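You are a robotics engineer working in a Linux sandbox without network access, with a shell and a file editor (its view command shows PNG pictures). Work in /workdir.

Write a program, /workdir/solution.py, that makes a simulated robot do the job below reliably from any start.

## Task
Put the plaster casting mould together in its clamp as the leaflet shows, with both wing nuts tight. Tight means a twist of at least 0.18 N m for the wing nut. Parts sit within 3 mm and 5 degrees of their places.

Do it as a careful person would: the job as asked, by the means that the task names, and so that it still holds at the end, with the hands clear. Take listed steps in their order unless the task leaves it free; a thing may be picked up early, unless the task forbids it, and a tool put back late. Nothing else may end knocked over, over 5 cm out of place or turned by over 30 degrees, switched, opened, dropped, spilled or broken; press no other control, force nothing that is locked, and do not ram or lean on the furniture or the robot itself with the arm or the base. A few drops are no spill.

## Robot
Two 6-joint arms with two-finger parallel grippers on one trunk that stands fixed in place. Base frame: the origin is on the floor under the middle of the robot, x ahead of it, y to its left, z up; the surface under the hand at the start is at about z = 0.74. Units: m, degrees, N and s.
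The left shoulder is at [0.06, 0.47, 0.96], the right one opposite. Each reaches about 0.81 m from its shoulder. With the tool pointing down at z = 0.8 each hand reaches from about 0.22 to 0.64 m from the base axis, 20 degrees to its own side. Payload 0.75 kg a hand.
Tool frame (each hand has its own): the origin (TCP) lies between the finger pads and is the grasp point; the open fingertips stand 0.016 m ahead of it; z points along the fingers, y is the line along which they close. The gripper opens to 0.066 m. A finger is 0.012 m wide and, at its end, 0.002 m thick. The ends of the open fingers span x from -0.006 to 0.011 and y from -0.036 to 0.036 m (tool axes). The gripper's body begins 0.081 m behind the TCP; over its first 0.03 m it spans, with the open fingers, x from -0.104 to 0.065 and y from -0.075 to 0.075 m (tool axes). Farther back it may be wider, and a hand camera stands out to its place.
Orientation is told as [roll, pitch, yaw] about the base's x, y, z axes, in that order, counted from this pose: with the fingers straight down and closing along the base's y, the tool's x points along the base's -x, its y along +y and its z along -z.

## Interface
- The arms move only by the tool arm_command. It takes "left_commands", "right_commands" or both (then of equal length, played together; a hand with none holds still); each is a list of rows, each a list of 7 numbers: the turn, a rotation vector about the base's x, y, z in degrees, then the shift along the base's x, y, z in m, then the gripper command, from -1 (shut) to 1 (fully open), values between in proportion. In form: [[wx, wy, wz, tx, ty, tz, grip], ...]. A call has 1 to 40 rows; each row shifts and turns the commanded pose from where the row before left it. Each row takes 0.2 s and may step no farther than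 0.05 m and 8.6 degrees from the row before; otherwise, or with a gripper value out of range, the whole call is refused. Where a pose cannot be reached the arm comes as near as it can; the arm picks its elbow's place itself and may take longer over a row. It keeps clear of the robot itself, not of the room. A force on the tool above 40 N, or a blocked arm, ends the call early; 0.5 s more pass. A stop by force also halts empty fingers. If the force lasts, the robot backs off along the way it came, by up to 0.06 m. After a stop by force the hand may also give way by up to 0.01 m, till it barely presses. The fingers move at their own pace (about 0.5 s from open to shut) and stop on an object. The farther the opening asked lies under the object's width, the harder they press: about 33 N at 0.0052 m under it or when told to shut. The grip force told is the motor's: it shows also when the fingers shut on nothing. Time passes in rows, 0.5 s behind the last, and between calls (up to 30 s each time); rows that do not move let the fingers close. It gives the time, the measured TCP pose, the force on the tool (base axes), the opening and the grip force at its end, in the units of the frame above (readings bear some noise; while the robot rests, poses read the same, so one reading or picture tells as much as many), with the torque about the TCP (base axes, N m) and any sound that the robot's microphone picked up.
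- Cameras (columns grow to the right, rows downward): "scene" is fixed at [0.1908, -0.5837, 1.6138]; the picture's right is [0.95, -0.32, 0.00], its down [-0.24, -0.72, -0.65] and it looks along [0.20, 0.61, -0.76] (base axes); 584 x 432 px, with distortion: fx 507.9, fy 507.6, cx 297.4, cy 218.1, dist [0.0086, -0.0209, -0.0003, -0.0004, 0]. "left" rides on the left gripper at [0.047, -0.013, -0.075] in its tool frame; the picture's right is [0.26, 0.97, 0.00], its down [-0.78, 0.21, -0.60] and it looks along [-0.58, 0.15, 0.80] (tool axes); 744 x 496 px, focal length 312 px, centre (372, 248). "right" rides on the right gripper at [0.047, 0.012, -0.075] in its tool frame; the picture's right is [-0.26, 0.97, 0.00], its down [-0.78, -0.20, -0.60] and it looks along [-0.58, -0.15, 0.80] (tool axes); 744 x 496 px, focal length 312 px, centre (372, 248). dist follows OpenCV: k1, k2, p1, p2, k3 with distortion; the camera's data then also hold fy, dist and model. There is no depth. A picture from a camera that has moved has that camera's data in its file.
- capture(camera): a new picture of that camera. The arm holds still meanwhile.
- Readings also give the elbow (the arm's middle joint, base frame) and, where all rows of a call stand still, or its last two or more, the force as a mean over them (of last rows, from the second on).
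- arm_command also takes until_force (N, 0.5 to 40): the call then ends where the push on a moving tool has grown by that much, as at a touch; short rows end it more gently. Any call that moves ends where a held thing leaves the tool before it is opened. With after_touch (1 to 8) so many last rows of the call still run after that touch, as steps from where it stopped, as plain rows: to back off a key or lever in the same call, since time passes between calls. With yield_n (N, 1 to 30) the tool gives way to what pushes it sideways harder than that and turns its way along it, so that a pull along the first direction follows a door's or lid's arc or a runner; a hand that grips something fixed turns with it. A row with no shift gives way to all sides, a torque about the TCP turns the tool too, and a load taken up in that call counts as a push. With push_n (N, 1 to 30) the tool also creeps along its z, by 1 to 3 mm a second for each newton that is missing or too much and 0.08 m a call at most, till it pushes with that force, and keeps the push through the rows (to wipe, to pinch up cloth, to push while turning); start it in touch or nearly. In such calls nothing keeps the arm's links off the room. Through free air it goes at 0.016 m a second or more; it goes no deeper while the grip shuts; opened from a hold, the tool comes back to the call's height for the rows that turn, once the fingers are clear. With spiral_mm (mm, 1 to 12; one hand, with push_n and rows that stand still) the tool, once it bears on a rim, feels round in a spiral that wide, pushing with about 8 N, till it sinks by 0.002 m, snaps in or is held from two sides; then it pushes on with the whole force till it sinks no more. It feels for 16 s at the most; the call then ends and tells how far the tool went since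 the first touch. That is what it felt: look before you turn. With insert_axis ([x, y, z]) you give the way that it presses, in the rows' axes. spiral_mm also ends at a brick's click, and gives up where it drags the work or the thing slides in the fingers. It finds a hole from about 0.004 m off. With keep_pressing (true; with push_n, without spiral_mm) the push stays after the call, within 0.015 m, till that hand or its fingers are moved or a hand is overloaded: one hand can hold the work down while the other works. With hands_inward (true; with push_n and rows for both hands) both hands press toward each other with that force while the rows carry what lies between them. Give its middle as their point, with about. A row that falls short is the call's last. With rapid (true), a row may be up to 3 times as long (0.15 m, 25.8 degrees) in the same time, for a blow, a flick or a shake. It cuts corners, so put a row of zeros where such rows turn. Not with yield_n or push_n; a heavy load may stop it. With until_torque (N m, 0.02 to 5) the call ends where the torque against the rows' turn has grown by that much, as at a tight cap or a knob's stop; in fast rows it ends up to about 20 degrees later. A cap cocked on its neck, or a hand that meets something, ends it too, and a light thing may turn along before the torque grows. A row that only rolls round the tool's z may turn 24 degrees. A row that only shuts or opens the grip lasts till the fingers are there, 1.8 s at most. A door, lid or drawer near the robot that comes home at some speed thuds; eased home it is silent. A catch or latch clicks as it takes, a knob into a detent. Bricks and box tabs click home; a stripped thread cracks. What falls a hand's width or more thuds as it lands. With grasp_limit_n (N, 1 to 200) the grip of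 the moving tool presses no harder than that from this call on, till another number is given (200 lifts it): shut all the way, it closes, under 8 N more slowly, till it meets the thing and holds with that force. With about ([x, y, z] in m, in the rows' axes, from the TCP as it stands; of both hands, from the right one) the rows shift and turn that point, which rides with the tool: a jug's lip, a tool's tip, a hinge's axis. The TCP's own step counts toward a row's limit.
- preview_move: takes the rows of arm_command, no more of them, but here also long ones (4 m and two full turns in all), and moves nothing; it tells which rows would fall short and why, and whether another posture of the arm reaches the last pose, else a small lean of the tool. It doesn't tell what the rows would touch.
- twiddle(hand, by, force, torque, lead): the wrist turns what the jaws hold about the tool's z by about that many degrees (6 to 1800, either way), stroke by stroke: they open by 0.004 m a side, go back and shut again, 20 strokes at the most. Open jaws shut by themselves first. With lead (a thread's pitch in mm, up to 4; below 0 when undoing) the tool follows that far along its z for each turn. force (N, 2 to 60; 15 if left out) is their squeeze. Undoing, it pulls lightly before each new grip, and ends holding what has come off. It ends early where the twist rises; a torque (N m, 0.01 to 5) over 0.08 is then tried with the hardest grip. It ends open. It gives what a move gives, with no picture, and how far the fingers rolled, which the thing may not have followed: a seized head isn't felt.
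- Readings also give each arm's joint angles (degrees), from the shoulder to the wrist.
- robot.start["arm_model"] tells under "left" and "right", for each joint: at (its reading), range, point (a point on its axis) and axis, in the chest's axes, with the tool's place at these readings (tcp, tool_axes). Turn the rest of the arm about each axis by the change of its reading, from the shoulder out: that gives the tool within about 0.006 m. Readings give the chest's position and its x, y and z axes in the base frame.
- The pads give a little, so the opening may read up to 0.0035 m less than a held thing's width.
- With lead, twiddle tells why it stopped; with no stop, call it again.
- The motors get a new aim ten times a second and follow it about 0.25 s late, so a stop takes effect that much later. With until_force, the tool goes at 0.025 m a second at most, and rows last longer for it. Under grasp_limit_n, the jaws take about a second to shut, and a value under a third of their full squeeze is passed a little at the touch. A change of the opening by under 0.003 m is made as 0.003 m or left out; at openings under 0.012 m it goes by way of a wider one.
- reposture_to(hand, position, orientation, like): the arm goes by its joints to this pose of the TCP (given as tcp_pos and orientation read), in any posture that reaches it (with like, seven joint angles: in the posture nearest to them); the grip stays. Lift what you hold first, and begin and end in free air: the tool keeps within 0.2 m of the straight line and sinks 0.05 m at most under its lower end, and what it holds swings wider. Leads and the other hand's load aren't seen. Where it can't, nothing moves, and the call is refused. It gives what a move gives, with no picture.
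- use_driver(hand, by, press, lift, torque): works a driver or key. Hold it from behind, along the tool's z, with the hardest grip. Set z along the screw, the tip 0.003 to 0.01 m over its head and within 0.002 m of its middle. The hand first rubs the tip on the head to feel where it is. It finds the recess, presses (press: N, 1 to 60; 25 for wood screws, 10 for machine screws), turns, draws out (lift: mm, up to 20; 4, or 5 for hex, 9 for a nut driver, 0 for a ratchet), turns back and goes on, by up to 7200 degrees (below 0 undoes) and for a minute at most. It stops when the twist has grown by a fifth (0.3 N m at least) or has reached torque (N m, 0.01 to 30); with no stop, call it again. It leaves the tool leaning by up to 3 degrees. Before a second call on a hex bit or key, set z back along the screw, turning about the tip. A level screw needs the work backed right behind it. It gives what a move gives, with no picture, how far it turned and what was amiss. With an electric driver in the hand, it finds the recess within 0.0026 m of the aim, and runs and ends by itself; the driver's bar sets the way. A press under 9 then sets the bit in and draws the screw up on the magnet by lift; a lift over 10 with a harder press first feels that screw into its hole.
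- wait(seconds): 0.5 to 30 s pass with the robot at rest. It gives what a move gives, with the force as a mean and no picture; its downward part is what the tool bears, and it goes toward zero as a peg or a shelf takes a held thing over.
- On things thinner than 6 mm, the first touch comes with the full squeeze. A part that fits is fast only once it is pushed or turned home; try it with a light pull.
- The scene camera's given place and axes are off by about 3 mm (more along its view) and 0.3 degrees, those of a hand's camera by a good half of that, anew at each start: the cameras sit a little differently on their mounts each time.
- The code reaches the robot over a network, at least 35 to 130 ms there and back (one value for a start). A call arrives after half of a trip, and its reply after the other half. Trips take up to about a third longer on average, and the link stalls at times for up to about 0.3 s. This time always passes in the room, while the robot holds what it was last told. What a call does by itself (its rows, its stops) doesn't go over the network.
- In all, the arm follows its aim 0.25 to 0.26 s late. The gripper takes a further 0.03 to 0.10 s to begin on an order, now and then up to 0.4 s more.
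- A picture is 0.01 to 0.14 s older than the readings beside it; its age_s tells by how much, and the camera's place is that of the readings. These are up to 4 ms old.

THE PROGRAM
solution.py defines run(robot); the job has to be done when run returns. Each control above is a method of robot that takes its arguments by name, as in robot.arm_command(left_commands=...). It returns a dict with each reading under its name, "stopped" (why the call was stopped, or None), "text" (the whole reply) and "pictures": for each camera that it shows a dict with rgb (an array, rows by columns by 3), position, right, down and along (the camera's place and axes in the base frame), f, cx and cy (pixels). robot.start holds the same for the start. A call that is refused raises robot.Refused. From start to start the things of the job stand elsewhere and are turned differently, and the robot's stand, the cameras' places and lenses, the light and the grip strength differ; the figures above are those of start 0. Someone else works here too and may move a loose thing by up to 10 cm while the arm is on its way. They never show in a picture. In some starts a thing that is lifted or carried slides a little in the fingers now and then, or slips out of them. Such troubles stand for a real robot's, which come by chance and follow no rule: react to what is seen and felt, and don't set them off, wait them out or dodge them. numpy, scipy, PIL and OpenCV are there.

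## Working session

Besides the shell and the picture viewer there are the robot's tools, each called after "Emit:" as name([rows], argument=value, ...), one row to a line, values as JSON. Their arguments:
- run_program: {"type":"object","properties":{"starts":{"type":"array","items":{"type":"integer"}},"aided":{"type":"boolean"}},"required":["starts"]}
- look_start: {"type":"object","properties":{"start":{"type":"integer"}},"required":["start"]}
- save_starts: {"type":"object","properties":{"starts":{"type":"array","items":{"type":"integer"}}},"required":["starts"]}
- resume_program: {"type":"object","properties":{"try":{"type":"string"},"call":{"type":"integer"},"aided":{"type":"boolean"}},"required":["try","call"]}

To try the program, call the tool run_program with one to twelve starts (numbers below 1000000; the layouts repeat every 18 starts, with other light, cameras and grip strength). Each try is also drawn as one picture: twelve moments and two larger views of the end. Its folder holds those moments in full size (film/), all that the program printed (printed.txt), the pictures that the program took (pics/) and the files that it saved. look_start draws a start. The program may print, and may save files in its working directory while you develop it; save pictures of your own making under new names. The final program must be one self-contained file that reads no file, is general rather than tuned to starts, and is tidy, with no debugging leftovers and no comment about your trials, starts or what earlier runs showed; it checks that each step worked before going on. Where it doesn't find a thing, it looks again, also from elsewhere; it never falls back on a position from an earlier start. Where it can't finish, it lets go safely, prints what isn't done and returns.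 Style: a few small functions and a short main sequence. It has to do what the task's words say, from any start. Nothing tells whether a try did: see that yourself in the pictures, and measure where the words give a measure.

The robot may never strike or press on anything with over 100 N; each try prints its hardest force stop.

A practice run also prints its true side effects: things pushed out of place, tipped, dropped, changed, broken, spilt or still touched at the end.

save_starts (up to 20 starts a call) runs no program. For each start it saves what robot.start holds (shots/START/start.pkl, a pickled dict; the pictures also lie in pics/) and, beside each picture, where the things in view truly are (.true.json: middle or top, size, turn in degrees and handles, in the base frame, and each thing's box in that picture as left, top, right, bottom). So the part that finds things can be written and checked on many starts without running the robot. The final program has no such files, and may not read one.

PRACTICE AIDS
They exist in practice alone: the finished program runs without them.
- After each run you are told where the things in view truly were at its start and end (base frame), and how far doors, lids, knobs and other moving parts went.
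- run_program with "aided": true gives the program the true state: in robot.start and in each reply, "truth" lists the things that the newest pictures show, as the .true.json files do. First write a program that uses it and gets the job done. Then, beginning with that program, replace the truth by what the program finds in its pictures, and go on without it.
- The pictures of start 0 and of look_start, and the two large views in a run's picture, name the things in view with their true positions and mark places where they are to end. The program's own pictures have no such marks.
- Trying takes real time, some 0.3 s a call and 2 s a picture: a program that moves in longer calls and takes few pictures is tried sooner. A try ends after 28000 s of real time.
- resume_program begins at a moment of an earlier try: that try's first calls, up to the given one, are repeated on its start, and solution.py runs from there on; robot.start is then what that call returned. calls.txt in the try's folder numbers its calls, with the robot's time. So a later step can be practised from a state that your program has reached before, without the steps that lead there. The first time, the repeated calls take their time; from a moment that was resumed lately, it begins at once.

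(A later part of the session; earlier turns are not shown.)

```bash
cd /workdir; cat src/p6_handle.py src/p7_nuts.py
```

```text
# ---------------------------------------------------------------- picking and placing

COLLAR_Z = FOOT_FLOOR + SIDE_HEIGHT - RECESS
BAR_Z = BOARD_TOP + COLLAR_Z + COLLAR_HEIGHT
THREAD_Z = ROD_TOP - 7.2
Step = namedtuple("Step", "name kind pose rim outward leans", defaults=(0, (0,)))
STEPS = [
    Step("foot", "foot", shift(z=BOARD_TOP), RECESS),
    Step("back side", "side", shift(z=FOOT_FLOOR) @ turn("z", -90), RECESS, 5, leans=range(0, 16, 3)),
    Step("left side", "side", shift(z=FOOT_FLOOR), RECESS, 5),
    Step("right side", "side", shift(z=FOOT_FLOOR) @ turn("z", 180), RECESS, 5),
    Step("front side", "side", shift(z=FOOT_FLOOR) @ turn("z", 90), RECESS, 6),
    Step("collar", "collar", shift(z=COLLAR_Z), RECESS),
    Step("bar", "bar", shift(z=BAR_Z), ROD_TOP - BAR_Z),
    Step("left wing nut", "nut", shift(0, ROD_Y, THREAD_Z), ROD_TOP - THREAD_Z),
    Step("right wing nut", "nut", shift(0, -ROD_Y, THREAD_Z), ROD_TOP - THREAD_Z),
]
MOULD = Shape(square(56, 56, BOARD_TOP, BAR_Z, PLASTER), box(-25, 25, -103, 103, BAR_Z, BAR_Z + BAR_HEIGHT), step=5)
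FINGERTIPS = TIP + [[0, 10, 0], [0, -10, 0]]


def seats(cell, step):
    """The poses in which a part may go into its place. The sides and the collar go by the foot."""
    base = cell.foot if step.kind in ("side", "collar") else cell.clamp
    heel = shift(*SHAPES[step.kind].sole[0])
    return [Target(step.pose @ turn("z", yaw) @ heel @ turn("x", lean) @ inv(heel), lean / 2, step, base)
            for yaw in range(0, 360, 15 if step.kind == "nut" else SYMMETRY[step.kind]) for lean in step.leans]


def seated(cell, step):
    """The part that is in a step's place, if any."""
    return next((thing for thing in cell.parts if thing.seat is step), None)


def next_step(cell, thing):
    return next(step for step in STEPS if step.kind == thing.kind and not seated(cell, step))


def offsets(thing, pose):
    """How far the corners of a part's sole lie from where they would be at a pose."""
    return carry(thing.pose(), thing.shape.sole) - carry(pose, thing.shape.sole)


def check_hold(cell, arm, watched=False, poses=()):
    """See how the part lies in the hand, with the other hand's camera too if it watches; it may have slid or turned."""
    thing = arm.load
    fingertips = inv(thing.local()) @ shift(*TIP)
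    thing.drift(SLIP / 2, fingertips)
    views = [cell.look(eye) for eye in [arm] + [cell.other(arm)] * watched]
    tool, obstacles = arm.tool.pose(), cell.obstacles() + [TABLE_TOP]
    up = tool[2, :3]
    moves = [np.r_[-way * up, 0, 0, 0] for way in (0, -5, 5, 10)] + [
        np.r_[0, 0, 0, angle * axis] for angle in (-7, 7) for axis in (up, np.eye(3)[1])]
    for _ in range(3):
        rivals = [shift(*TIP) @ twist(move) @ shift(*-TIP) @ thing.local() for move in moves] + list(poses)
        rivals = [T for T in rivals if all(clearance(thing.shape, tool @ T, *obstacle) > -4 for obstacle in obstacles)]
        if not measure_from(views, thing, rivals, 2 * SLIP, fingertips):
            break


def close_in(cell, arm, thing, tool):
    """Bring the open fingers round a part, to a pose in its frame; gives whether they got there."""
    thing.origin = thing.pose()
    cell.park(but=arm)
    cell.travel(arm, arm.within_reach(thing.origin @ tool @ shift(z=-BACK_OFF)))
    for back, tolerance in ((22, 2.5), (0, 1.5)):
        cell.look(arm)
        if thing.lost or norm(offsets(thing, thing.origin), axis=1).max() > 15:
            raise Trouble(f"the {thing.kind} is not where it was")
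        if not arm.settle(arm.within_reach(thing.pose() @ tool @ shift(z=-back)), FINGERTIPS, tolerance):
            return False
    return True


def back_off(arm):
    arm.slide(arm.within_reach(arm.tool.pose() @ shift(z=-BACK_OFF)))


def pick(cell, move):
    """Take a part and lift it; if it isn't held as it should be, let it go again where it stood."""
    arm, thing, grasp = move.arm, move.thing, move.grasp
    arm.opening = grasp.opening
    if close_in(cell, arm, thing, grasp.pose):
        arm.grip(0)
    if not arm.opening and abs(arm.width - grasp.width) <= 7 and arm.width > 0.8:
        down = arm.tool.pose()
        arm.load = thing.put(inv(down) @ thing.pose(), loose(2, 2), arm.tool)
        arm.slide(arm.within_reach(shift(z=25) @ down))
        check_hold(cell, arm, poses=[] if grasp.firm else [inv(grasp.skewed(share)) for share in (0.5, 0)])
        if thing.score > 0.35 and norm(carry(thing.local() @ grasp.pose, TIP) - TIP) < 10:
            return
        arm.slide(down)
        arm.load = None
        thing.put(thing.origin, flat(4, 4, thing.origin))
    arm.grip(grasp.opening)
    back_off(arm)
    cell.look(arm)
    discourage(thing.kind, grasp)
    raise Trouble(f"the fingers did not get a good hold of the {thing.kind}")


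def insert(cell, arm, target):
    """Bring the held part down into its place.

    A side is drawn in against the foot's boss, which centres it. The bar and the nuts may feel for the rods.
    """
    thing, rim, outward = arm.load, target.rim, target.outward
    entered = rim - 2.5

    def tool(height, outward=0):
        return target.pose(height, outward) @ inv(thing.local())

    def height():
        check_hold(cell, arm, watched=bool(target.step))
        return offsets(thing, target.pose())[:, 2].mean()

    def aside():
        return norm(offsets(thing, target.pose())[:, :2].mean(0)) > 3 + outward / 2

    for attempt in range(5):
        for lift, tolerance in ((9, 2.5), (5, 1.1 if target.step and not outward else 2)):
            height()
            arm.settle(tool(rim + lift, outward), carry(thing.local(), thing.shape.sole), tolerance)
        hovering = arm.command
        arm.slide(tool(rim + 2, outward), tool(rim + 1, -outward / 2), tool(rim - 5, -outward / 2))
        if not target.step:
            return
        now = height()
        if now > max(1.5, rim - 6):
            circle = [turn("z", a) @ [2.5, 0, -2 - a / 60, 0] for a in range(0, 361, 45)]
            arm.slide(tool(now + 2), *[shift(*v[:3]) @ tool(now, -outward / 4) for v in circle], tool(now - 8))
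            now = height()
        if now > entered and attempt and thing.kind in ("bar", "nut") and not aside():
            arm.send(arm.rows(arm.command, 1) * 2, push_n=5, spiral_mm=4, insert_axis=[0, 0, -1])
            now = height()
        if 2.5 < now < entered and not aside():
            arm.slide(tool(-5))
            now = height()
        if abs(now) < min(entered, 4.5) and not aside():
            return
        arm.send(arm.rows(hovering, 0.3))
        arm.slide(shift(z=8) @ arm.tool.pose())
        arm.synchronise()
    raise Trouble(f"the {thing.kind} does not go into its place")


def check_seat(cell, arm, thing):
    """See with both cameras that a part has stayed in its seat; if not, it counts as loose again."""
    views = [cell.look(eye) for eye in (arm, cell.other(arm))]
    scores = [score for score in (agreement(view, thing) for view in views) if score is not None]
    if min(scores, default=1) < 0.7:
        seat = thing.local()
        nearby = [shift(z=z) @ seat for z in (0, 3, 6)]
        measure_from([view for view in views if agreement(view, thing) is not None], thing, nearby, loose(2.5, 3))
        if max(thing.score, *scores) < TRUSTED:
            thing.lose()
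        elif norm(offsets(thing, thing.parent.pose() @ seat), axis=1).max() > 3.5 + 5 * (thing.kind == "nut"):
            thing.put(thing.pose(), loose(1, 1)).seat = None
        else:
            thing.put(seat, PLAY[thing.kind], thing.parent)


def place(cell, arm, target):
    """Put the held part down at a target, draw back and see where it is."""
    thing, step = arm.load, target.step
    down, above = (T @ inv(thing.local()) for T in (target.pose(), target.above()))
    cell.travel(arm, arm.within_reach(above))
    if step:
        cell.watch(arm, thing, target.pose(), [down, above, down @ shift(z=-BACK_OFF)])
    insert(cell, arm, target)
    arm.load = None
    arm.grip(let_go(arm.width))
    if step:
        thing.put(step.pose, PLAY[thing.kind], target.base).seat = step
    else:
        thing.put(upright(thing.pose()), flat(2, 2))
    back_off(arm)
    if step:
        check_seat(cell, arm, thing)
    else:
        cell.look(arm)


def target_for_load(cell, arm, targets):
    """The best target for the way that a part really lies in the hand, if any."""
    for cell.margin in (4, 2, 0, -3):
        target = best_target(cell, arm, arm.load, inv(arm.load.local()), arm.width, targets)[1]
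        if target:
            return target
    return None


def set_down(cell):
    """Put whatever is held on a free spot of the table, or else back where it came from."""
    for arm in cell.arms:
        if arm.load:
            spots = free_spots(cell, arm.load, seats(cell, next_step(cell, arm.load)))
            place(cell, arm, target_for_load(cell, arm, spots) or Target(arm.load.origin, 0))


def carry_out(cell, move):
    """Pick a part and put it at one of the move's targets, or else on the table."""
    try:
        pick(cell, move)
        target = target_for_load(cell, move.arm, move.targets)
        if target:
            place(cell, move.arm, target)
        set_down(cell)
    except Trouble as trouble:
        print(f"Trying again, since {trouble}.")
        if move.arm.load:
            discourage(move.thing.kind, move.grasp)
        with suppress(Trouble):
            set_down(cell)
    cell.find([move.thing])


def hemmed_in(cell, thing):
    """Whether the finished mould would make a part much harder to take."""
    cell.margin = 5
    now, cell.reserved = access(cell, thing), [(MOULD, cell.clamp.pose())]
    later, cell.reserved = access(cell, thing), []
    return later > now + 2 * REGRASP


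def fetch_early(cell):
    """Bring out the parts that the finished mould would hem in."""
    for thing, _ in product(cell.parts[1:], range(3)):
        if not thing.lost and hemmed_in(cell, thing):
            move = best_move(cell, thing, free_spots(cell, thing, seats(cell, next_step(cell, thing))))
            if move.cost < DEAD_END:
                carry_out(cell, move)


def assemble(cell, step):
    """Do one step of the leaflet."""
    for _ in range(16):
        if seated(cell, step):
            return
        parts = [thing for thing in cell.things if thing.kind == step.kind and not thing.seat]
        if all(thing.lost for thing in parts):
            cell.find(parts)
        if all(thing.lost for thing in parts):
            raise Trouble(f"the {step.kind} was not found")
        found = [thing for thing in parts if not thing.lost]
        standing = [thing for thing in found if not tipped(thing.pose())]
        if standing:
            carry_out(cell, plan(cell, standing, seats(cell, step)))
        else:
            (raise_side if step.kind == "side" else raise_nut)(cell, found[0])
    raise Trouble(f"the {step.name} could not be put in place")


# ---------------------------------------------------------------- the wing nuts

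PITCH, PUSHING, PRISED, PASSING = 1.25, 22, 26, 52
PIVOT = np.array([[0, 0, TIP[2]]])
LAST_ROLL, BACKLASH = 165, 35
NEARLY_DOWN, SNUG, TIGHT = 1.5, 0.3, 0.5


class Spanner:
    """Turns a wing nut by pushing on its wings with both fingertips, which works with a tilted hand too."""

    def __init__(self, cell, nut):
        self.cell, self.nut = cell, nut
        for self.tilt, self.arm in product(range(4, 50, 3), cell.arms):
            if np.isfinite(strain(self.arm, self.pose(), self.pose(raised=True))):
                break
        else:
            raise Trouble(f"the {nut.seat.name} is out of reach")
        cell.park(but=self.arm)
        self.arm.opening = PASSING
        cell.travel(self.arm, self.pose(raised=True))
        cell.look(self.arm)

    def pose(self, roll=0, raised=False):
        point = self.nut.pose()[:3, 3] + [0, 0, 6 + self.tilt / 12 + raised * (20 + 0.4 * self.tilt)]
        return (shift(*point) @ turn("z", bearing(point - SHOULDER[self.arm.hand])) @ turn("y", -self.tilt) @ DOWN
                @ turn("z", roll) @ shift(*-PIVOT[0]))

    def roll(self):
        return SIGNS[self.arm.hand][5] * self.arm.linkage.q[5]

    def roll_to(self, roll, **options):
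        goal = np.r_[self.arm.command[:5], SIGNS[self.arm.hand][5] * roll]
        self.arm.send(self.arm.rows(goal, 1), **options)

    def torque(self):
        return -self.arm.tool.pose()[:3, 2] @ self.arm.reply[self.arm.hand + "_torque"]

    def gap(self):
        """How high the nut stands above the bar."""
        return self.nut.local()[2, 3] - BAR_Z - BAR_HEIGHT

    def engage(self):
        """Set the fingertips between the wings; gives the roll at which they will meet them."""
        wings = bearing(inv(self.pose())[:3, :3] @ self.nut.pose()[:3, 1]) - 90
        first = (wings + 90 + LAST_ROLL - 5) % 180 - LAST_ROLL + 5
        self.roll_to(first)
        self.arm.settle(self.pose(first), PIVOT, 1.3)
        self.arm.grip(PUSHING)
        return first + BACKLASH

    def release(self, met):
        """Rise clear of the wings and see where the nut has got to."""
        turned = max(0, self.roll() - met)
        self.nut.put(self.nut.local() @ turn("z", -turned) @ shift(z=-PITCH * turned / 360), PLAY["nut"], self.cell.clamp)
        self.arm.opening = PASSING
        self.arm.slide(self.pose(self.roll() - 8, raised=True))
        self.arm.synchronise()
        self.cell.look(self.arm)

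    def run_down(self):
        """Spin the nut down till it almost touches the bar; any further, it would tip the bar."""
        for _ in range(24):
            if self.gap() < NEARLY_DOWN + 0.15:
                return
            met = self.engage()
            self.roll_to(min(LAST_ROLL, met + 360 * (self.gap() - NEARLY_DOWN) / PITCH), until_torque=SNUG)
            self.release(met)
        raise Trouble(f"the {self.nut.seat.name} does not run down its thread")

    def tighten(self, torque):
        """Turn in small steps till the nut holds out against a torque."""
        for _ in range(10):
            met, held = self.engage(), False
            for roll in np.arange(met - 5, LAST_ROLL, 10):
                self.roll_to(roll, until_torque=2 * TIGHT)
                stopped = self.arm.reply["stopped"] or ""
                held = self.torque() > torque or "torque" in stopped or self.arm.width > PRISED
                if held or stopped:
                    break
            self.release(met)
            if held and self.gap() < NEARLY_DOWN:
                return
        raise Trouble(f"the {self.nut.seat.name} does not get tight")


def fasten(cell):
    """Run both nuts down, then tighten them in turn, so that the bar stays level."""
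    left, right = (seated(cell, step) for step in STEPS[-2:])
    for nut in (left, right):
        Spanner(cell, nut).run_down()
    for nut, torque in ((right, SNUG), (left, TIGHT), (right, TIGHT), (left, TIGHT)):
        Spanner(cell, nut).tighten(torque)
```

```bash
cd /workdir; cat src/p2_vision.py
```

```text
# ---------------------------------------------------------------- what is known, and how well

STATES = 120
FIRM = np.zeros(6)


def tipped(T):
    return T[2, 2] < 0.5


def flat(spread, angle, T=np.eye(4)):
    """The doubt about a thing that rests on the table at T; one that has tipped over may lie askew."""
    return np.r_[spread * norm(T[:2, :3], axis=0), angle * (np.ones(3) if tipped(T) else np.array([0, 0, 1]))]


def loose(spread, angle):
    return np.repeat([spread, angle], 3)


class Belief:
    """One Gaussian over the errors of all frames."""

    def __init__(self):
        self.mean, self.cov, self.used = np.zeros(STATES), np.zeros((STATES, STATES)), 0

    def claim(self):
        self.used += 6
        return slice(self.used - 6, self.used)

    def restart(self, i, doubt):
        self.mean[i] = self.cov[i] = self.cov[:, i] = 0
        self.cov[i, i] = np.diag(np.square(doubt))


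class Frame:
    """An uncertain pose, relative to a parent frame or to the table."""

    def __init__(self, belief):
        self.belief, self.i, self.anchor, self.parent = belief, belief.claim(), None, None

    def put(self, pose, doubt, parent=None):
        self.anchor, self.parent = pose, parent
        self.belief.restart(self.i, doubt)
        return self

    def drift(self, doubt, about=np.eye(4)):
        root = adjoint(about) * doubt
        self.belief.cov[self.i, self.i] += root @ root.T

    def rattle(self, play, kept=0.85):
        """Forget a share of what was learnt about a frame that has only so much play."""
        self.belief.mean[self.i] *= kept
        self.belief.cov[self.i] *= kept
        self.belief.cov[:, self.i] *= kept
        self.drift(play * np.sqrt(1 - kept ** 2))

    def local(self):
        return self.anchor @ twist(self.belief.mean[self.i])

    def pose(self):
        return self.parent.pose() @ self.local() if self.parent else self.local()

    def sway(self):
        """The frame's twist for a change of each state."""
        sway = self.parent.sway() if self.parent else np.zeros((6, STATES))
        sway[:, self.i] += adjoint(self.pose())
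        return sway


class Thing(Frame):
    def __init__(self, belief, kind):
        super().__init__(belief)
        self.kind, self.shape = kind, SHAPES.get(kind)
        self.lost, self.fell, self.score, self.seat, self.origin = True, False, None, None, None

    def middle(self):
        return carry(self.pose(), self.shape.centre)

    def lose(self):
        """It has fallen: it is somewhere below, and may have tipped over."""
        self.put(upright(self.pose()), flat(20, 20))
        self.lost, self.fell, self.seat = True, True, None


# ---------------------------------------------------------------- pictures

def ramp(x, middle, width):
    return np.clip((x - middle) / width + 0.5, 0, 1)


def classify(rgb):
    """For each pixel, how much it looks like each material; the table sets the white balance."""
    log = np.log(cv2.GaussianBlur(rgb, (0, 0), 0.6) + 8)
    red, blue, light = log[..., 0] - log[..., 1], log[..., 2] - log[..., 1], log[..., 1]
    table = (red + blue < -0.14) & (red < -0.04) & (light > 3.9)
    usual = [np.median(c[table]) for c in (red, blue, light)] if table.mean() > 0.01 else (-0.14, -0.12, 5.0)
    red, blue, light = red - usual[0], blue - usual[1], light - usual[2]
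    lit, green = ramp(light, -0.95, 0.4), 1 - ramp(red, 0.07, 0.07)
    wood = ramp(red - blue, 0.26, 0.16) * ramp(red, 0.12, 0.08)
    teak = np.maximum(ramp(red + 0.35 * blue, 0.33, 0.1), ramp(-light, 0.75, 0.3) * ramp(red - blue, 0.55, 0.2))
    grey = (1 - wood) * (1 - green)
    steel = (1 - wood) * np.maximum((1 - green) * ramp(light, -0.3, 0.3), ramp(light, 0.3, 0.2))
    shade = 1 - ramp(light, -0.3, 0.3)
    return np.dstack([green * lit, grey * ramp(light, -0.5, 0.4), wood * (1 - teak) * lit,
                      wood * teak * ramp(light, -1.6, 0.4), steel, shade, (1 - lit) * (1 - wood),
                      np.full_like(lit, 0.5)]).astype(np.float32)


def camera_pose(picture):
    u, _, v = np.linalg.svd(np.array([picture["right"], picture["down"], picture["along"]]).T)
    T = shift(*(1000 * np.array(picture["position"]) - [0, 0, TABLE_HEIGHT]))
    T[:3, :3] = u @ v
    return T


def sample(image, pixels):
    pixels = pixels.astype(np.float32)
    return cv2.remap(image, pixels[..., 0], pixels[..., 1], cv2.INTER_LINEAR, borderMode=cv2.BORDER_REPLICATE)


def cast(bodies, origin, rays):
    """What each ray meets first: its distance, normal, material and body."""
    n = len(rays)
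    depth = -origin[2] / np.minimum(rays[:, 2], -0.05)
    normal, who = np.tile([0.0, 0.0, 1.0], (n, 1)), np.full(n, -1)
    stuff = np.where(np.abs(origin[0] + rays[:, 0] * depth - 600) < 380, TABLE, ROOM)
    for k, (shape, T) in enumerate(bodies):
        start, local = carry(inv(T), origin), rays @ T[:3, :3]
        near = np.flatnonzero(norm(np.cross(shape.centre - start, local), axis=1) < shape.radius)
        for block in (b for b in shape.blocks if len(near) and b.stuff is not None):
            enter, leave, facing, _ = block.span(start, local[near])
            hit = (0 < enter) & (enter < np.minimum(leave, depth[near]))
            i, enter, leave, facing = near[hit], enter[hit], leave[hit], facing[hit]
            spans = [hole.span(start, local[i], 0.02) for hole in block.holes]
            for into, out, _, wall in spans + spans[-2::-1]:
                through = (into <= enter) & (enter < out)
                enter[through], facing[through] = out[through], -wall[through]
            hit = enter < np.minimum(leave, depth[i])
            i = i[hit]
            depth[i], normal[i], stuff[i], who[i] = enter[hit], facing[hit] @ T[:3, :3].T, block.stuff, k
    stuff[(stuff == SHADE) & (normal[:, 2] > 0.7)] = STEEL
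    return depth, normal, stuff, who


class View:
    """A picture with its camera and the things that may show in it."""

    def __init__(self, picture, camera, things):
        self.camera, self.things, self.leads = camera, things, []
        self.rgb = picture["rgb"].astype(np.float32)
        self.stuff = stuff = classify(self.rgb)
        self.blurred = lru_cache(5)(lambda blur: cv2.GaussianBlur(stuff, (0, 0), blur / 2.5))
        self.size = np.array(self.rgb.shape[1::-1])
        self.focal = np.array([picture["f"], picture.get("fy", picture["f"])])
        self.centre, self.dist = np.array([picture["cx"], picture["cy"]]), picture.get("dist", np.zeros(5))

    def known(self):
        return [thing for thing in self.things if thing.anchor is not None]

    def bodies(self):
        return [(thing.shape, thing.pose()) for thing in self.known()]

    def project(self, points):
        local = carry(inv(self.camera.pose()), points)
        xy = local[..., :2] / np.maximum(local[..., 2:], 1)
        r2 = np.minimum((xy * xy).sum(-1, keepdims=True), 1.5)
        return self.centre + self.focal * xy * (1 + self.dist[0] * r2 + self.dist[1] * r2 * r2)

    def rays(self, pixels):
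        return unit(np.c_[(pixels - self.centre) / self.focal, np.ones(len(pixels))]) @ self.camera.pose()[:3, :3].T

    def contains(self, pixels):
        return ((pixels > 3) & (pixels < self.size - 4)).all(-1)

    def at(self, pixels):
        x, y = np.moveaxis(np.clip(pixels.round().astype(int), 0, self.size - 1), -1, 0)
        return y, x


class Outline:
    """The edges of a thing that a view should show, with the materials on either side."""

    def __init__(self, view, thing, most=400):
        T, eye = thing.pose(), view.camera.pose()[:3, 3]
        edges = thing.shape.edges
        local = edges[:, :3] - carry(inv(T), eye)
        edges = edges[(edges[:, 6:9] * local).sum(1) * (edges[:, 9:] * local).sum(1) <= 0]
        edges = edges[view.contains(view.project(carry(T, edges[:, :3])))]
        stride = 1 + len(edges) // (3 * most)
        edges = edges[::stride]
        points, along = carry(T, edges[:, :3]), edges[:, 3:6] @ T[:3, :3].T
        distance, rays = norm(points - eye, axis=1), unit(points - eye)
        across, pixel = unit(np.cross(along, rays)), 1 / view.focal[0]
        beside = unit(rays + np.stack([-across, across]) * pixel)
        met = cast(view.bodies(), eye, beside.reshape(-1, 3))
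        depth, normal, stuff, who = (m.reshape(2, len(points), *m.shape[1:]) for m in met)
        off = ((eye + beside * depth[..., None] - points) * normal).sum(-1)
        slack, curved = 2 + 6 * pixel * distance, edges[:, 6:].any(1)
        on = (np.abs(off) < 0.1 + (0.3 + 3 * curved) * pixel * distance) & (np.abs(depth - distance) < slack * (1 + 2 * curved))
        crease = on.all(0) & (((normal[1] - normal[0]) * across).sum(1) < 0)
        step = ((normal[0] * normal[1]).sum(1) < 0.85) | (np.abs(depth[0] - depth[1]) > 2 + slack)
        shows = ((on & (who == view.known().index(thing))).any(0) & (on | (depth > distance)).all(0)
                 & ((stuff[0] != stuff[1]) | (step & ~crease & (stuff[0] != BLACK))))
        self.view, self.thing, self.points, self.sides = view, thing, points[shows], stuff[:, shows]
        self.lengths = stride * thing.shape.step * norm(np.cross(along, rays), axis=1)[shows]
        self.rise = (normal[1, :, 2] - normal[0, :, 2])[shows]
        self.pixels = view.project(self.points)
        self.motion = np.stack([view.project(self.points + e / 100) - self.pixels for e in np.eye(3)], -1) * 100
        tangent, outward = (np.einsum("nij,nj->ni", self.motion, v[shows]) for v in (along, across))
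        self.normals = unit(outward - unit(tangent) * (unit(tangent) * outward).sum(1, keepdims=True))
        self.contour = (self.sides[0] != self.sides[1]) & (self.sides != ROOM).all(0)

    def jacobian(self):
        return self.motion @ lever(self.points) @ (self.thing.sway() - self.view.camera.sway())

    def match(self, reach):
        """How far along its normal each edge really lies, and how sure that is."""
        if not len(self.points):
            return np.zeros(0), np.zeros(0)
        t = np.arange(-2 * int(2.5 * reach + 4), 2 * int(2.5 * reach + 4) + 1) / 2
        line = self.pixels[:, None] + self.normals[:, None] * t[:, None]
        tangent = (self.normals[:, ::-1] * [1, -1])[:, None]
        colour = sum(sample(self.view.rgb, line + s * tangent) for s in (-1.2, 0, 1.2)) / 3
        change = np.roll(colour, -2, 1) - np.roll(colour, 2, 1)
        strength, stuff, k = norm(change, axis=2) / 1.73, sample(self.view.stuff, line), np.arange(len(line))
        sure = strength ** 2 / (strength ** 2 + 64) * (strength + 30) / (strength + 60)
        for side, roll in zip(self.sides, (4, -4)):
            black = stuff[..., BLACK] * ~np.isin(side, (BLACK, SHADE))[:, None]
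            sure *= np.roll((0.05 + stuff[k, :, side]) * (1 - 0.9 * black), roll, 1)
        shaded = (self.sides[0] == self.sides[1]) & (np.abs(self.rise) > 0.5) & (self.thing.kind != "side")
        shaded_wrongly = shaded[:, None] & (change.sum(2) * self.rise[:, None] < 0)
        peak = (strength >= np.roll(strength, 1, 1)) & (strength > np.roll(strength, -1, 1)) & (np.abs(t) < t[-1] - 2)
        sure *= peak * np.where(shaded_wrongly, 0.1, 1)
        j = (sure * np.exp(-0.5 * (t / reach) ** 2)).argmax(1).clip(1, len(t) - 2)
        a, b, c = (strength[k, j + d] for d in (-1, 0, 1))
        return t[j] + np.clip(0.25 * (a - c) / np.minimum(a - 2 * b + c, -1e-6), -0.5, 0.5), sure[k, j]

    def contrast(self, moves, blur):
        """For each trial move of the pixels, how well the contour parts the right materials."""
        stuff = self.view.blurred(blur)
        (a, b), normals = self.sides[:, self.contour], self.normals[self.contour]
        pixels = (self.pixels + moves)[:, self.contour]
        before, behind = self.view.at(pixels - blur * normals), self.view.at(pixels + blur * normals)
        right, wrong = (stuff[(*before, i)] * stuff[(*behind, j)] for i, j in ((a, b), (b, a)))
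        return (right - wrong).sum(1) / (len(a) + 10)


def lock_on(view, thing, cov):
    """Move the states, within the doubt cov, till the thing's contour lies on its picture."""
    random, belief = np.random.default_rng(0), thing.belief
    values, vectors = np.linalg.eigh(cov)
    root = vectors * np.sqrt(np.maximum(values, 0))
    for _ in range(8):
        outline = Outline(view, thing, 100)
        if outline.contour.sum() < 10:
            return
        jacobian = outline.jacobian()
        spread = np.sqrt(np.square(np.einsum("ni,nij->nj", outline.normals, jacobian) @ root).sum(1).mean())
        if spread < 1.5:
            return
        trials = random.normal(size=(1000, STATES)) @ root.T
        moves = (trials @ jacobian.reshape(-1, STATES).T).reshape(len(trials), -1, 2)
        best = np.argsort(-outline.contrast(moves, int(np.clip(spread / 2, 1, 12))))[:10]
        belief.mean += trials[best].mean(0)
        root = root * 0.55


def refine(view, thing, mean, cov, reaches=(4, 3, 2, 1.5, 1.2)):
    """Fit the states to the thing's edges and to what was believed before; gives the doubt that is left."""
    for reach in reaches:
        outline = Outline(view, thing)
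        offset, sure = outline.match(reach)
        weight = sure * (sure > 0.1) / (1 + (offset / (0.6 * reach)) ** 2) ** 2
        weight *= 4 / max(1, weight.sum() / 50)
        slope = np.einsum("ni,nij->nj", outline.normals, outline.jacobian())
        left = np.linalg.solve(np.eye(STATES) + cov @ slope.T @ (slope * weight[:, None]), cov)
        thing.belief.mean = mean + left @ slope.T @ (weight * (offset + slope @ (thing.belief.mean - mean)))
    return (left + left.T) / 2


def mismatch(view, thing, outline):
    """The share of a thing's picture that shows bare table, or plaster where the table should show through a hole."""
    T, eye = thing.pose(), view.camera.pose()[:3, 3]
    pixels = np.random.default_rng(0).uniform(outline.pixels.min(0), outline.pixels.max(0), (800, 2))
    rays, seen = view.rays(pixels), view.stuff[view.at(pixels)]
    _, _, expected, who = cast(view.bodies(), eye, rays)
    enter, leave, _, _ = thing.shape.blocks[0].span(carry(inv(T), eye), rays @ T[:3, :3])
    inside = (who == view.known().index(thing)) & (expected != SHADE) & (expected != STEEL)
    return (seen[inside, TABLE].sum() + seen[(enter < leave) & (expected == TABLE), PLASTER].sum()) / (inside.sum() + 20)


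def borne_out(view, thing):
    """A thing's outline, how well the picture shows each of its edges, and which of them no hand hides."""
    outline = Outline(view, thing)
    dark = np.array([view.stuff[(*view.at(outline.pixels + s * outline.normals), BLACK)] > 0.5 for s in (-3, 3)])
    offset, sure = outline.match(1.5)
    tolerance = 1 + 0.5 * view.focal[0] / norm(thing.middle() - view.camera.pose()[:3, 3])
    return outline, ramp(sure, 0.15, 0.2) * (np.abs(offset) < tolerance), ~dark.all(0) & ~(dark & (outline.sides == TABLE)).any(0)


def agreement(view, thing, share=0.25, inner=False):
    """From 0 to 1, how well the picture bears out a thing's contour or its inner edges; None if too little shows."""
    outline, shown, clear = borne_out(view, thing)
    for counts in [clear & (outline.contour != inner)] + [clear] * (thing.parent is not None):
        if counts.sum() >= 15 and outline.lengths[counts].sum() >= share * 4 * thing.shape.radius:
            return shown[counts].mean() * np.clip(1.12 - 3 * mismatch(view, thing, outline), 0, 1)
    return None


def evidence(view, thing):
    """The length of a thing's edges that a picture shows, less what speaks against them; it ranks rival poses."""
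    outline, shown, clear = borne_out(view, thing)
    if not clear.any():
        return 0
    return outline.lengths[clear] @ (shown[clear] - 0.35) - 10 * thing.shape.radius * mismatch(view, thing, outline)


TRUSTED = 0.5


def fit(view, thing):
    """Move the states so that a thing fits its picture; gives the doubt that would be left."""
    mean, cov = thing.belief.mean.copy(), thing.belief.cov
    lock_on(view, thing, cov)
    return refine(view, thing, mean, cov)


def measure(view, thing):
    """Learn from a thing's edges, unless they disagree with the picture; gives the agreement."""
    belief = thing.belief
    if agreement(view, thing, share=0.1) is None:
        return None
    mean = belief.mean.copy()
    left = fit(view, thing)
    score = agreement(view, thing)
    if (score or 0) >= TRUSTED:
        belief.cov = left
    else:
        belief.mean = mean
    return score


def measure_from(views, thing, poses, doubt, about=np.eye(4)):
    """Fit a thing afresh from several poses in its parent's frame; gives whether a clearly better fit was found and kept."""
    belief = thing.belief
    mean, cov, now = belief.mean, belief.cov, sum(evidence(view, thing) for view in views)
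    fits = [(now + 0.1 * abs(now) + 0.15 * thing.shape.radius, thing.anchor, mean, cov)]
    for T in poses:
        belief.mean, belief.cov = mean.copy(), cov.copy()
        thing.put(T, FIRM, thing.parent).drift(doubt, about)
        for view in views:
            belief.cov = fit(view, thing)
        fits.append((sum(evidence(view, thing) for view in views), thing.anchor, belief.mean, belief.cov))
    _, thing.anchor, belief.mean, belief.cov = max(fits, key=lambda f: f[0])
    thing.score = max(agreement(view, thing) or 0 for view in views)
    return belief.mean is not mean


WORK_AREA = np.array([(220, -700), (820, 750)])
SYMMETRY = {"clamp": 180, "leaflet": 360, "foot": 90, "side": 360, "collar": 90, "bar": 180, "nut": 180}
NEEDED = {"clamp": 0.55, "leaflet": 0.55, "foot": 0.75, "side": 0.75, "collar": 0.62, "bar": 0.75, "nut": 0.75}
INNER_SLACK = {"foot": 0.15, "collar": 0.45}  # Only their inner edges tell these two apart.
FALLEN = {"side": [shift(z=44.8) @ turn("x", -90), shift(z=-15.5) @ turn("x", 84.9)],
          "nut": [shift(z=11.8) @ turn("y", 120), shift(z=9.4) @ turn("y", 100.7)]}
Lead = namedtuple("Lead", "score kind place")


def unexplained(view, shape):
    """Spots on the table where a shape's material shows and no known thing does, with their areas."""
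    eye, shows = view.camera.pose()[:3, 3], view.stuff[..., shape.blocks[0].stuff] > 0.5
    if shape is SHAPES["nut"]:
        _, blobs, stats, _ = cv2.connectedComponentsWithStats(shows.astype(np.uint8))
        shows &= stats[blobs, cv2.CC_STAT_AREA] < (50 * view.focal[0] / eye[2]) ** 2
    pixels = 2 * np.argwhere(shows[::2, ::2])[:, ::-1]
    rays = view.rays(pixels)
    distance = (shape.centre[2] - eye[2]) / np.minimum(rays[:, 2], -0.01)
    spots, areas = eye[:2] + rays[:, :2] * distance[:, None], (2 * distance / view.focal[0]) ** 2
    keep = np.flatnonzero(((spots > WORK_AREA[0]) & (spots < WORK_AREA[1])).all(1))
    keep = keep[cast(view.bodies(), eye, rays[keep])[3] < 0]
    return spots[keep], areas[keep]


def guesses(view, thing, rest):
    """Likely poses of a thing that rests on the table in a certain way, the best first."""
    shape, eye = thing.shape, view.camera.pose()[:3, 3]
    cell = np.clip(1.2 * shape.radius, 40, 100)
    spots, areas = unexplained(view, shape)
    cells, index = np.unique(spots // cell, axis=0, return_inverse=True)
    steps = np.linspace(-0.6 * cell, 0.6 * cell, 25)
    grid = np.array([(x, y, 0) for x in steps for y in steps])
    yaws = range(0, 360 if tipped(rest) else SYMMETRY[thing.kind], 10)
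    yaws = range(-18, 19, 3) if thing.kind in ("clamp", "leaflet") else yaws
    found = []
    for middle in (cells[np.bincount(index.ravel(), areas, len(cells)) > 0.04 * cell ** 2] + 0.5) * cell:
        blur = int(np.clip(0.06 * cell * view.focal[0] / norm(np.r_[middle, 0] - eye), 1, 12))
        for yaw in yaws:
            T = shift(*middle) @ turn("z", yaw) @ shift(*-carry(rest, shape.centre)[:2]) @ rest
            outline = Outline(view, thing.put(T, FIRM), 60)
            scores = outline.contrast(np.einsum("nij,gj->gni", outline.motion, grid), blur)
            found.append((scores.max(), shift(*grid[scores.argmax()]) @ T))
    thing.anchor, kept = None, []
    for score, T in sorted(found, key=lambda f: -f[0]):
        if score > 0.2 and sum(norm(carry(T, shape.centre) - carry(K, shape.centre)) < cell / 3 for K in kept) < 3:
            kept.append(T)
    return kept[:24]


def try_pose(view, thing, T):
    """Fit a thing alone, from a guess; gives how well it agrees, and its pose."""
    belief = thing.belief
    thing.put(T, flat(0.1 * thing.shape.radius, 6, T))
    own = np.zeros((STATES, STATES))
    own[thing.i, thing.i] = belief.cov[thing.i, thing.i]
    mean = belief.mean.copy()
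    lock_on(view, thing, own / 4)
    refine(view, thing, mean, own, (3, 2, 1.2))
    score, T = agreement(view, thing, share=0.5) or 0, thing.pose()
    if thing.kind in INNER_SLACK:
        score = min(score, (agreement(view, thing, inner=True) or 0) + INNER_SLACK[thing.kind])
    thing.anchor = None
    return score, T


def apart(shape, T, other, other_T):
    return clearance(shape, T, other, other_T) > -3 and norm(carry(T, shape.centre) - carry(other_T, other.centre)) > 18


def search(view, things):
    """Find lost things of one kind on the table, and note near misses as leads.

    Those that stay lost keep the place where they were.
    """
    if not things:
        return
    first, before = things[0], [(t, None if t.anchor is None else t.pose()) for t in things]
    for thing in things:
        thing.put(None, FIRM)
    rests = [np.eye(4)] + FALLEN.get(first.kind, []) * any(thing.fell for thing in things)
    fits = [try_pose(view, first, T) for rest in rests for T in guesses(view, first, rest)]
    for score, T in sorted(fits, key=lambda f: -f[0]):
        if before and all(apart(first.shape, T, *body) for body in view.bodies()):
            if score <= NEEDED[first.kind] or tipped(T) and not view.camera.parent:  # A hand's camera has to confirm it.
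                view.leads.append(Lead(score, first.kind, carry(T, first.shape.centre)))
                continue
            before.sort(key=lambda b: 150 if b[1] is None else norm((b[1] - T)[:3, 3]))
            thing = before.pop(0)[0].put(T, flat(20, 4, T))
            thing.lost, thing.score = False, score if first.kind == "leaflet" else measure(view, thing)
    for thing, T in before:
        thing.put(T, FIRM if T is None else flat(6, 4, T))
```

```bash
cd /workdir; cat dev/tail.py dev/full.py dev/ev.py dev/ed.py dev/show.py; cat dev/e17.py
```

```text
# ======== development only
import pickle, time, os, sys, traceback
np.set_printoptions(linewidth=200, suppress=True, precision=1)
DBG = dict(n=0, calls=0, cell=None, t0=time.time(), truth=None)
def frames_of(c): return c.things + [f for a in c.arms for f in (a.linkage, a.tool, a.fingers, a.camera)] + [c.scene]
def snapshot(c):
    F = frames_of(c); ix = lambda f: None if f is None else F.index(f)
    enc = lambda v: ('frame', ix(v)) if isinstance(v, Frame) else ('step', v.name) if isinstance(v, Step) else v
    keep = lambda o, skip: {k: enc(v) for k, v in vars(o).items() if k not in skip}
    return dict(mean=c.belief.mean.copy(), cov=c.belief.cov.copy(), frames=[keep(f, ('belief', 'shape')) for f in F],
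                arms=[keep(a, ('robot', 'reply', 'view')) for a in c.arms])
def restore(c, s):
    F = frames_of(c); dec = lambda v: F[v[1]] if isinstance(v, tuple) and len(v) == 2 and isinstance(v[0], str) and v[0] == 'frame' else next(x for x in STEPS if v[1].startswith(x.name)) if isinstance(v, tuple) and len(v) == 2 and isinstance(v[0], str) and v[0] == 'step' else v
    c.belief.mean, c.belief.cov = s['mean'].copy(), s['cov'].copy()
    for o, d in list(zip(F, s['frames'])) + list(zip(c.arms, s['arms'])): vars(o).update({k: dec(v) for k, v in d.items()})
    for a in c.arms: a.fingers.shape = fingers(round(a.width, 1))
def say(*a): print('[%d %.0fs]' % (DBG['calls'], DBG.get('time', 0)), *a, flush=True)
def mark(name):
    pickle.dump(snapshot(DBG['cell']), open('mark_%d.pkl' % DBG['calls'], 'wb')); say('MARK', name)
class Spy:
    def __init__(s, r): s.r, s.start, s.Refused = r, r.start, getattr(r, 'Refused', Exception)
    def __getattr__(s, name):
        def call(**k):
            DBG['calls'] += 1; out = getattr(s.r, name)(**k)
            if 'time_s' in out: DBG['time'] = out['time_s']
            if out.get('truth'): DBG['truth'] = out['truth']
            if name == 'capture': DBG['pic'] = out['pictures'][k['camera']]
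            else:
                if out.get('stopped'): say('STOPPED', out['stopped'])
                for l in out['text'].split('\n'):
                    if any(w in l.lower() for w in ('sound', 'short', 'heard')): say('TEXT', l[:200])
            return out
        return call
_look = Cell.look
def look_dbg(self, arm=None, seek=()):
    before = snapshot(self); t = time.process_time()
    pre = arm and arm.camera.pose()
    view = _look(self, arm, seek); DBG['n'] += 1
    pickle.dump(dict(pic=DBG['pic'], before=before, after=snapshot(self), hand=arm and arm.hand, seek=list(seek), truth=DBG['truth']), open('look_%03d.pkl' % DBG['n'], 'wb'))
    say('look', DBG['n'], arm.hand if arm else 'scene', ' '.join('%s%s' % (t.kind[:2], '?' if t.lost else '') + ('%.0f' % (t.score * 100) if t.score is not None else '') for t in self.things if t.score is not None or t.lost),
        '' if not arm else 'jump %s' % untwist(inv(pre) @ arm.camera.pose()), '%.1fs' % (time.process_time() - t))
    return view
Cell.look = look_dbg
def start_cell(robot, resume=None, calls=0):
    robot = Spy(robot); DBG['calls'] = calls
    if resume: robot.start = pickle.load(open('/workdir/shots/0/start.pkl', 'rb'))
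    c = DBG['cell'] = Cell(robot)
    if resume:
        restore(c, pickle.load(open(resume, 'rb')))
        for a in c.arms: a.reply = robot.r.start
    return c
def trace(owner, name, show):
    f = owner[name] if isinstance(owner, dict) else getattr(owner, name)
    def g(*a, **k):
        c0 = DBG['calls']; t = time.process_time(); out = f(*a, **k)
        try: msg = show(out, DBG['calls'] - c0, time.process_time() - t, *a, **k)
        except Exception as e: msg = 'trace error %r' % e
        if msg: say(msg)
        return out
    if isinstance(owner, dict): owner[name] = g
    else: setattr(owner, name, g)
def gdesc(g): return 't%d s%d l%d w%d' % (g.tilt, g.slant, g.lean, g.width)
G_ = globals()
trace(G_, 'plan', lambda m, n, t, *a: 'PLAN %s at %s %s %s cost %.1f %s margin %d %.1fs' % (m.thing.kind, m.thing.middle(), m.arm.hand, gdesc(m.grasp), m.cost, 'seat' if m.targets[0].step else 'SPOT', a[0].margin, t))
trace(G_, 'pick', lambda ok, n, t, c, m: 'PICK %s %s %s w %.1f' % (m.thing.kind, m.arm.hand, gdesc(m.grasp), m.arm.width) + (' in hand %s score %.2f' % (untwist(m.thing.local() @ m.grasp.pose), m.thing.score or -1)))
trace(Arm, 'settle', lambda o, n, t, a, goal, pts, tol: '  settle %d calls miss %s max %.1f q %s' % (n, (a.miss(goal, pts) / LEVEL).mean(0), norm(a.miss(goal, pts), axis=1).max(), a.linkage.q.round()))
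def held(ok, n, t, c, a, watched=False, poses=()):
    th = a.load; T = DBG.get('target'); tr = [np.array(x['centre']) * 1000 - [0, 0, 740] - th.middle() for x in DBG['truth'] or [] if th.kind in x['name']]
    return '  held w %.1f sc %s %s' % (a.width, th.score, untwist(th.local() @ DOWN)) + (' off %s rot %s' % (offsets(th, T.pose()).mean(0), untwist(th.pose() @ inv(T.pose()))[3:]) if T else '') + (' err %s' % -min(tr, key=norm) if tr else '')
trace(G_, 'check_hold', held)
def truth_of(*names): return [(round(x['centre'][2] * 1000 - 740), x['yaw'], x['tilt']) for x in DBG['truth'] or [] if any(n in x['name'] for n in names)]
trace(Spanner, '__init__', lambda o, n, t, s, c, nut: 'SPANNER %s %s tilt %d gap %.2f' % (nut.seat.name, s.arm.hand, s.tilt, s.gap()))
trace(Spanner, 'release', lambda o, n, t, s, met: 'REL met %.0f gap %.2f yaw %.0f %s' % (met, s.gap(), bearing(s.nut.local()[:, 0]) % 180, truth_of('nut', 'bar')))
trace(Spanner, 'roll_to', lambda o, n, t, s, *a, **k: s.arm.width < 40 and 'roll %.0f T %.2f w %.1f lag %s' % (s.roll(), s.torque(), s.arm.width, (s.arm.command - s.arm.linkage.q).round(1)))
_place = place
def place(cell, arm, target):
    DBG['target'] = target; th = arm.load; say('PLACE', th.kind, target.step.name if target.step else 'spot', untwist(target.local), 'cost %.1f' % target.cost); _place(cell, arm, target)
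    say('PLACED', th.kind, 'off', untwist(inv(target.pose()) @ th.pose()), 'score %.2f' % (th.score or -1), 'UNSEATED' * bool(target.step and not th.seat)); mark('placed'); DBG['target'] = None
_run = run
trace(Cell, '__init__', lambda o, n, t, c, r: DBG.update(cell=c))
trace(Cell, 'survey', lambda o, n, t, c: mark('surveyed'))
trace(Spanner, 'run_down', lambda o, n, t, s: mark('down'))
def run(robot):
    try: _run(Spy(robot))
    except Exception: print(traceback.format_exc())
    mark('end'); say('real %.0f cpu %.0f' % (time.time() - DBG['t0'], time.process_time()))
import sys,glob,re
# compact events per run: ev.py RUN[.START]
r=sys.argv[1].split('.')
for d in sorted(glob.glob('/workdir/runs/%03d_start%s'%(int(r[0]),r[1] if len(r)>1 else '*'))):
    try: L=open(d+'/printed.txt').read().split('\n')
    except OSError: continue
    out=[]; hs=[]; rel=0; last=''
    for l in L:
        m=re.match(r'\[(\d+) (\d+)s\] +(.*)',l)
        if not m:
            if l.strip(): out.append('\n  !! '+l.strip()[:150]+'\n ')
            continue
        t=re.sub(r'\s+',' ',m[3]).replace('[ ','[').replace(' ]',']')
        if t.startswith('look'): last=t.split()[1]
        elif t.startswith('PICK'): p=t.split(); hs=[]; out.append('| %s#%s %s %s %s'%(m[1],last,p[1],p[2][0],'/'.join(x for x in p[3:7] if x not in('s0','l0'))))
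        elif t.startswith('held'):
            o=re.search(r'off \[(.*?)\]',t)
            if o: hs.append('%.0f'%float(o[1].split()[2]))
        elif t.startswith('PLACED'): out.append('(%s)%s'%(','.join(hs[2:]),' UNSEATED'*('UNSEATED' in t))); hs=[]
        elif t.startswith('PLACE'): out.append('*' if 'spot' in t else ''); hs=[]
        elif t.startswith('STOPPED') and 'left the tool' not in t: out.append('[%s STOP %s]'%(m[1],re.sub(r'STOPPED stopped in row \d+ |; the comm.*|the |\(.*?\)','',t)[:60]))
        elif t.startswith('TEXT'): out.append('[%s %s]'%(m[1],t[5:70]))
        elif t.startswith('SPANNER'): p=t.split(); out.append('| %s %s-nut %s t%s g%s:'%(m[1],p[1][0],p[4][0],p[6],p[8]))
        elif t.startswith('REL'): out.append(t.split()[4][:-1])
        elif t.startswith('MARK surv'): out.append('survey %s'%m[1])
        elif t.startswith('real'): out.append(t)
    print('==',d.split('/')[-1],' '.join(x for x in out if x))
def sub(p,*pairs):
    p='/workdir/'+p; s=open(p).read()
    for a,b in pairs:
        assert s.count(a)==1,(p,a,s.count(a)); s=s.replace(a,b)
    open(p,'w').write(s)
def cut(p,a,b,new):
    p='/workdir/'+p; s=open(p).read(); i=s.index(a); j=s.index(b,i) if b else len(s); open(p,'w').write(s[:i]+new+s[j:])
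from lib import *
# show.py run n,n,n [cols] [zoom x0 y0 x1 y1] [raw]
a=sys.argv[1:]; raw='raw' in a; a=[x for x in a if x!='raw']; ims=[]
for n in a[1].split(','):
    r,n=n.split(':') if ':' in n else (a[0],n)
    c,arm,v,d=load(r,int(n)); z=int(a[3]) if len(a)>3 else 1
    im=cv2.resize(np.ascontiguousarray(v.rgb[:,:,::-1]).astype(np.uint8),None,fx=z,fy=z,interpolation=cv2.INTER_CUBIC) if raw else draw(v,z)
    im=cv2.copyMakeBorder(im,0,496*z-im.shape[0],0,744*z-im.shape[1],0)
    if len(a)>4: x0,y0,x1,y1=[int(k)*z for k in a[4:8]]; im=im[y0:y1,x0:x1].copy()
    cv2.putText(im,'%s:%s'%(r,n),(5,im.shape[0]-8),0,0.7,(255,0,255),2); ims.append(im)
mont(ims,int(a[2]) if len(a)>2 else 2)
def tr_side(th):
    m=th.middle(); x=min([x for x in DBG['truth'] if 'side' in x['name']],key=lambda x:norm(np.array(x['centre'][:2])*1000-m[:2]))
    return (np.array(x['centre'])*1000-[0,0,740]).round().tolist(), x['yaw'], x['tilt']
def knock(c,th,rs,forward):
    spots=[Target(shift(x,y)@turn('z',yaw)@shift(*-th.shape.centre[:2]),rs.uniform(0,6)) for x in (370,420,470,520,570) for y in (-330,-260,-200,-140,-80) for yaw in range(0,360,30)]
    obs=c.obstacles(but=[th]); s_=-1 if forward else 1
    spots=[s for s in spots if all(clearance(th.shape,s.local@shift(0,s_*y,0),*b)>=15 for b in obs for y in (-30,0,45,90))]
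    for k in range(5):
        m=best_move(c,th,[spots[i] for i in rs.permutation(len(spots))[:2]])
        if m.cost<40: carry_out(c,m); break
    if th.lost or tipped(th.pose()): return
    P=th.pose(); y0,y1=(62,2) if forward else (12,52); a=c.arms[1]
    tool=lambda y,z,o: P@shift(0,y,z)@turn('z',90+o[0])@turn('x',o[1])@turn('y',o[2])@DOWN@shift(*-TIP)
    o=min(product((0,180),range(-30,31,10),range(-30,31,10)),key=lambda o:sum(strain(a,tool(y,62,o),tool(y,100,o)) for y in (y0,y1))+abs(o[1])+abs(o[2]))
    c.park(but=a); a.opening=0.; c.travel(a,tool(y0,100,o)); a.slide(tool(y0,62,o),tool(y1,64 if not forward else 58,o),tool(y1,120,o)); a.grip(66)
    th.lose(); c.find([th])
def arc(angles,depth,pace,H=22.5,u=9):
    return [((H-depth)*np.sin(np.radians(t))+u*(1-np.cos(np.radians(t))),(H-depth)*np.cos(np.radians(t))+u*np.sin(np.radians(t))-H,pace) for t in angles]
P_=[(0,-7,0.06),(0,-7,1)]
WAYS={'flick2':P_+[(6,-7,0.1),(46,-13,1)],
      'flick3':P_+[(12,-6,0.1),(48,-15,1)],
      'arc110':P_+arc((20,40,60,80,105),7,0.1),
      'ridge':P_+arc((20,40,60,80),7,0.1,29)}
_raising=raising; FORCE=[False]
def raising(c,s,T):
    r=_raising(c,s,T); return r._replace(cost=r.cost+5*(FORCE[0] and norm((T-s.pose())[:3,3])<70))
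trace(G_,'dragging',lambda s,n,t,*a:s.arm and 'DRAG %s cost %.1f'%(s.way[-1][0],s.cost))
def run(robot):
    c=start_cell(robot,'/workdir/runs/027_start22/mark_161.pkl',161)
    for a in c.arms:
        a.read(robot.start); a.command=a.linkage.q; a.in_step=False
    a=c.arms[1]
    th=min([t for t in c.things if t.kind=='side'],key=lambda t:norm(t.middle()[:2]-[364,-143])); th.fell=True
    a.grip(66); a.slide(shift(z=40)@a.tool.pose()); a.synchronise()
    rs=np.random.default_rng(2); k=0; n=0
    for i in range(30):
        try:
            if th.lost: break
            if not tipped(th.pose()): n+=1; knock(c,th,rs,n%6==1)
            if th.lost or not tipped(th.pose()): continue
            back=th.pose()[2,1]<0; name=['flick2','flick3','arc110'][k%3] if back else 'ridge'
            G_['raising_way']=lambda b:WAYS[name]
            FORCE[0]=i%7==3; c.margin=3; drag=dragging(c,th).arm; k+=bool(back and not drag); b=raising(c,th,th.pose())
            m0=th.middle(); t0=tr_side(th); raise_side(c,th)
            say('RESULT','drag' if drag else name,'cost %.1f'%b.cost,m0,t0,'->',None if th.lost else (tr_side(th),th.middle(),'tipped' if tipped(th.pose()) else 'UP',th.pose()[2,1].round(1)))
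        except Exception: print(traceback.format_exc()); break
    mark('end')
```

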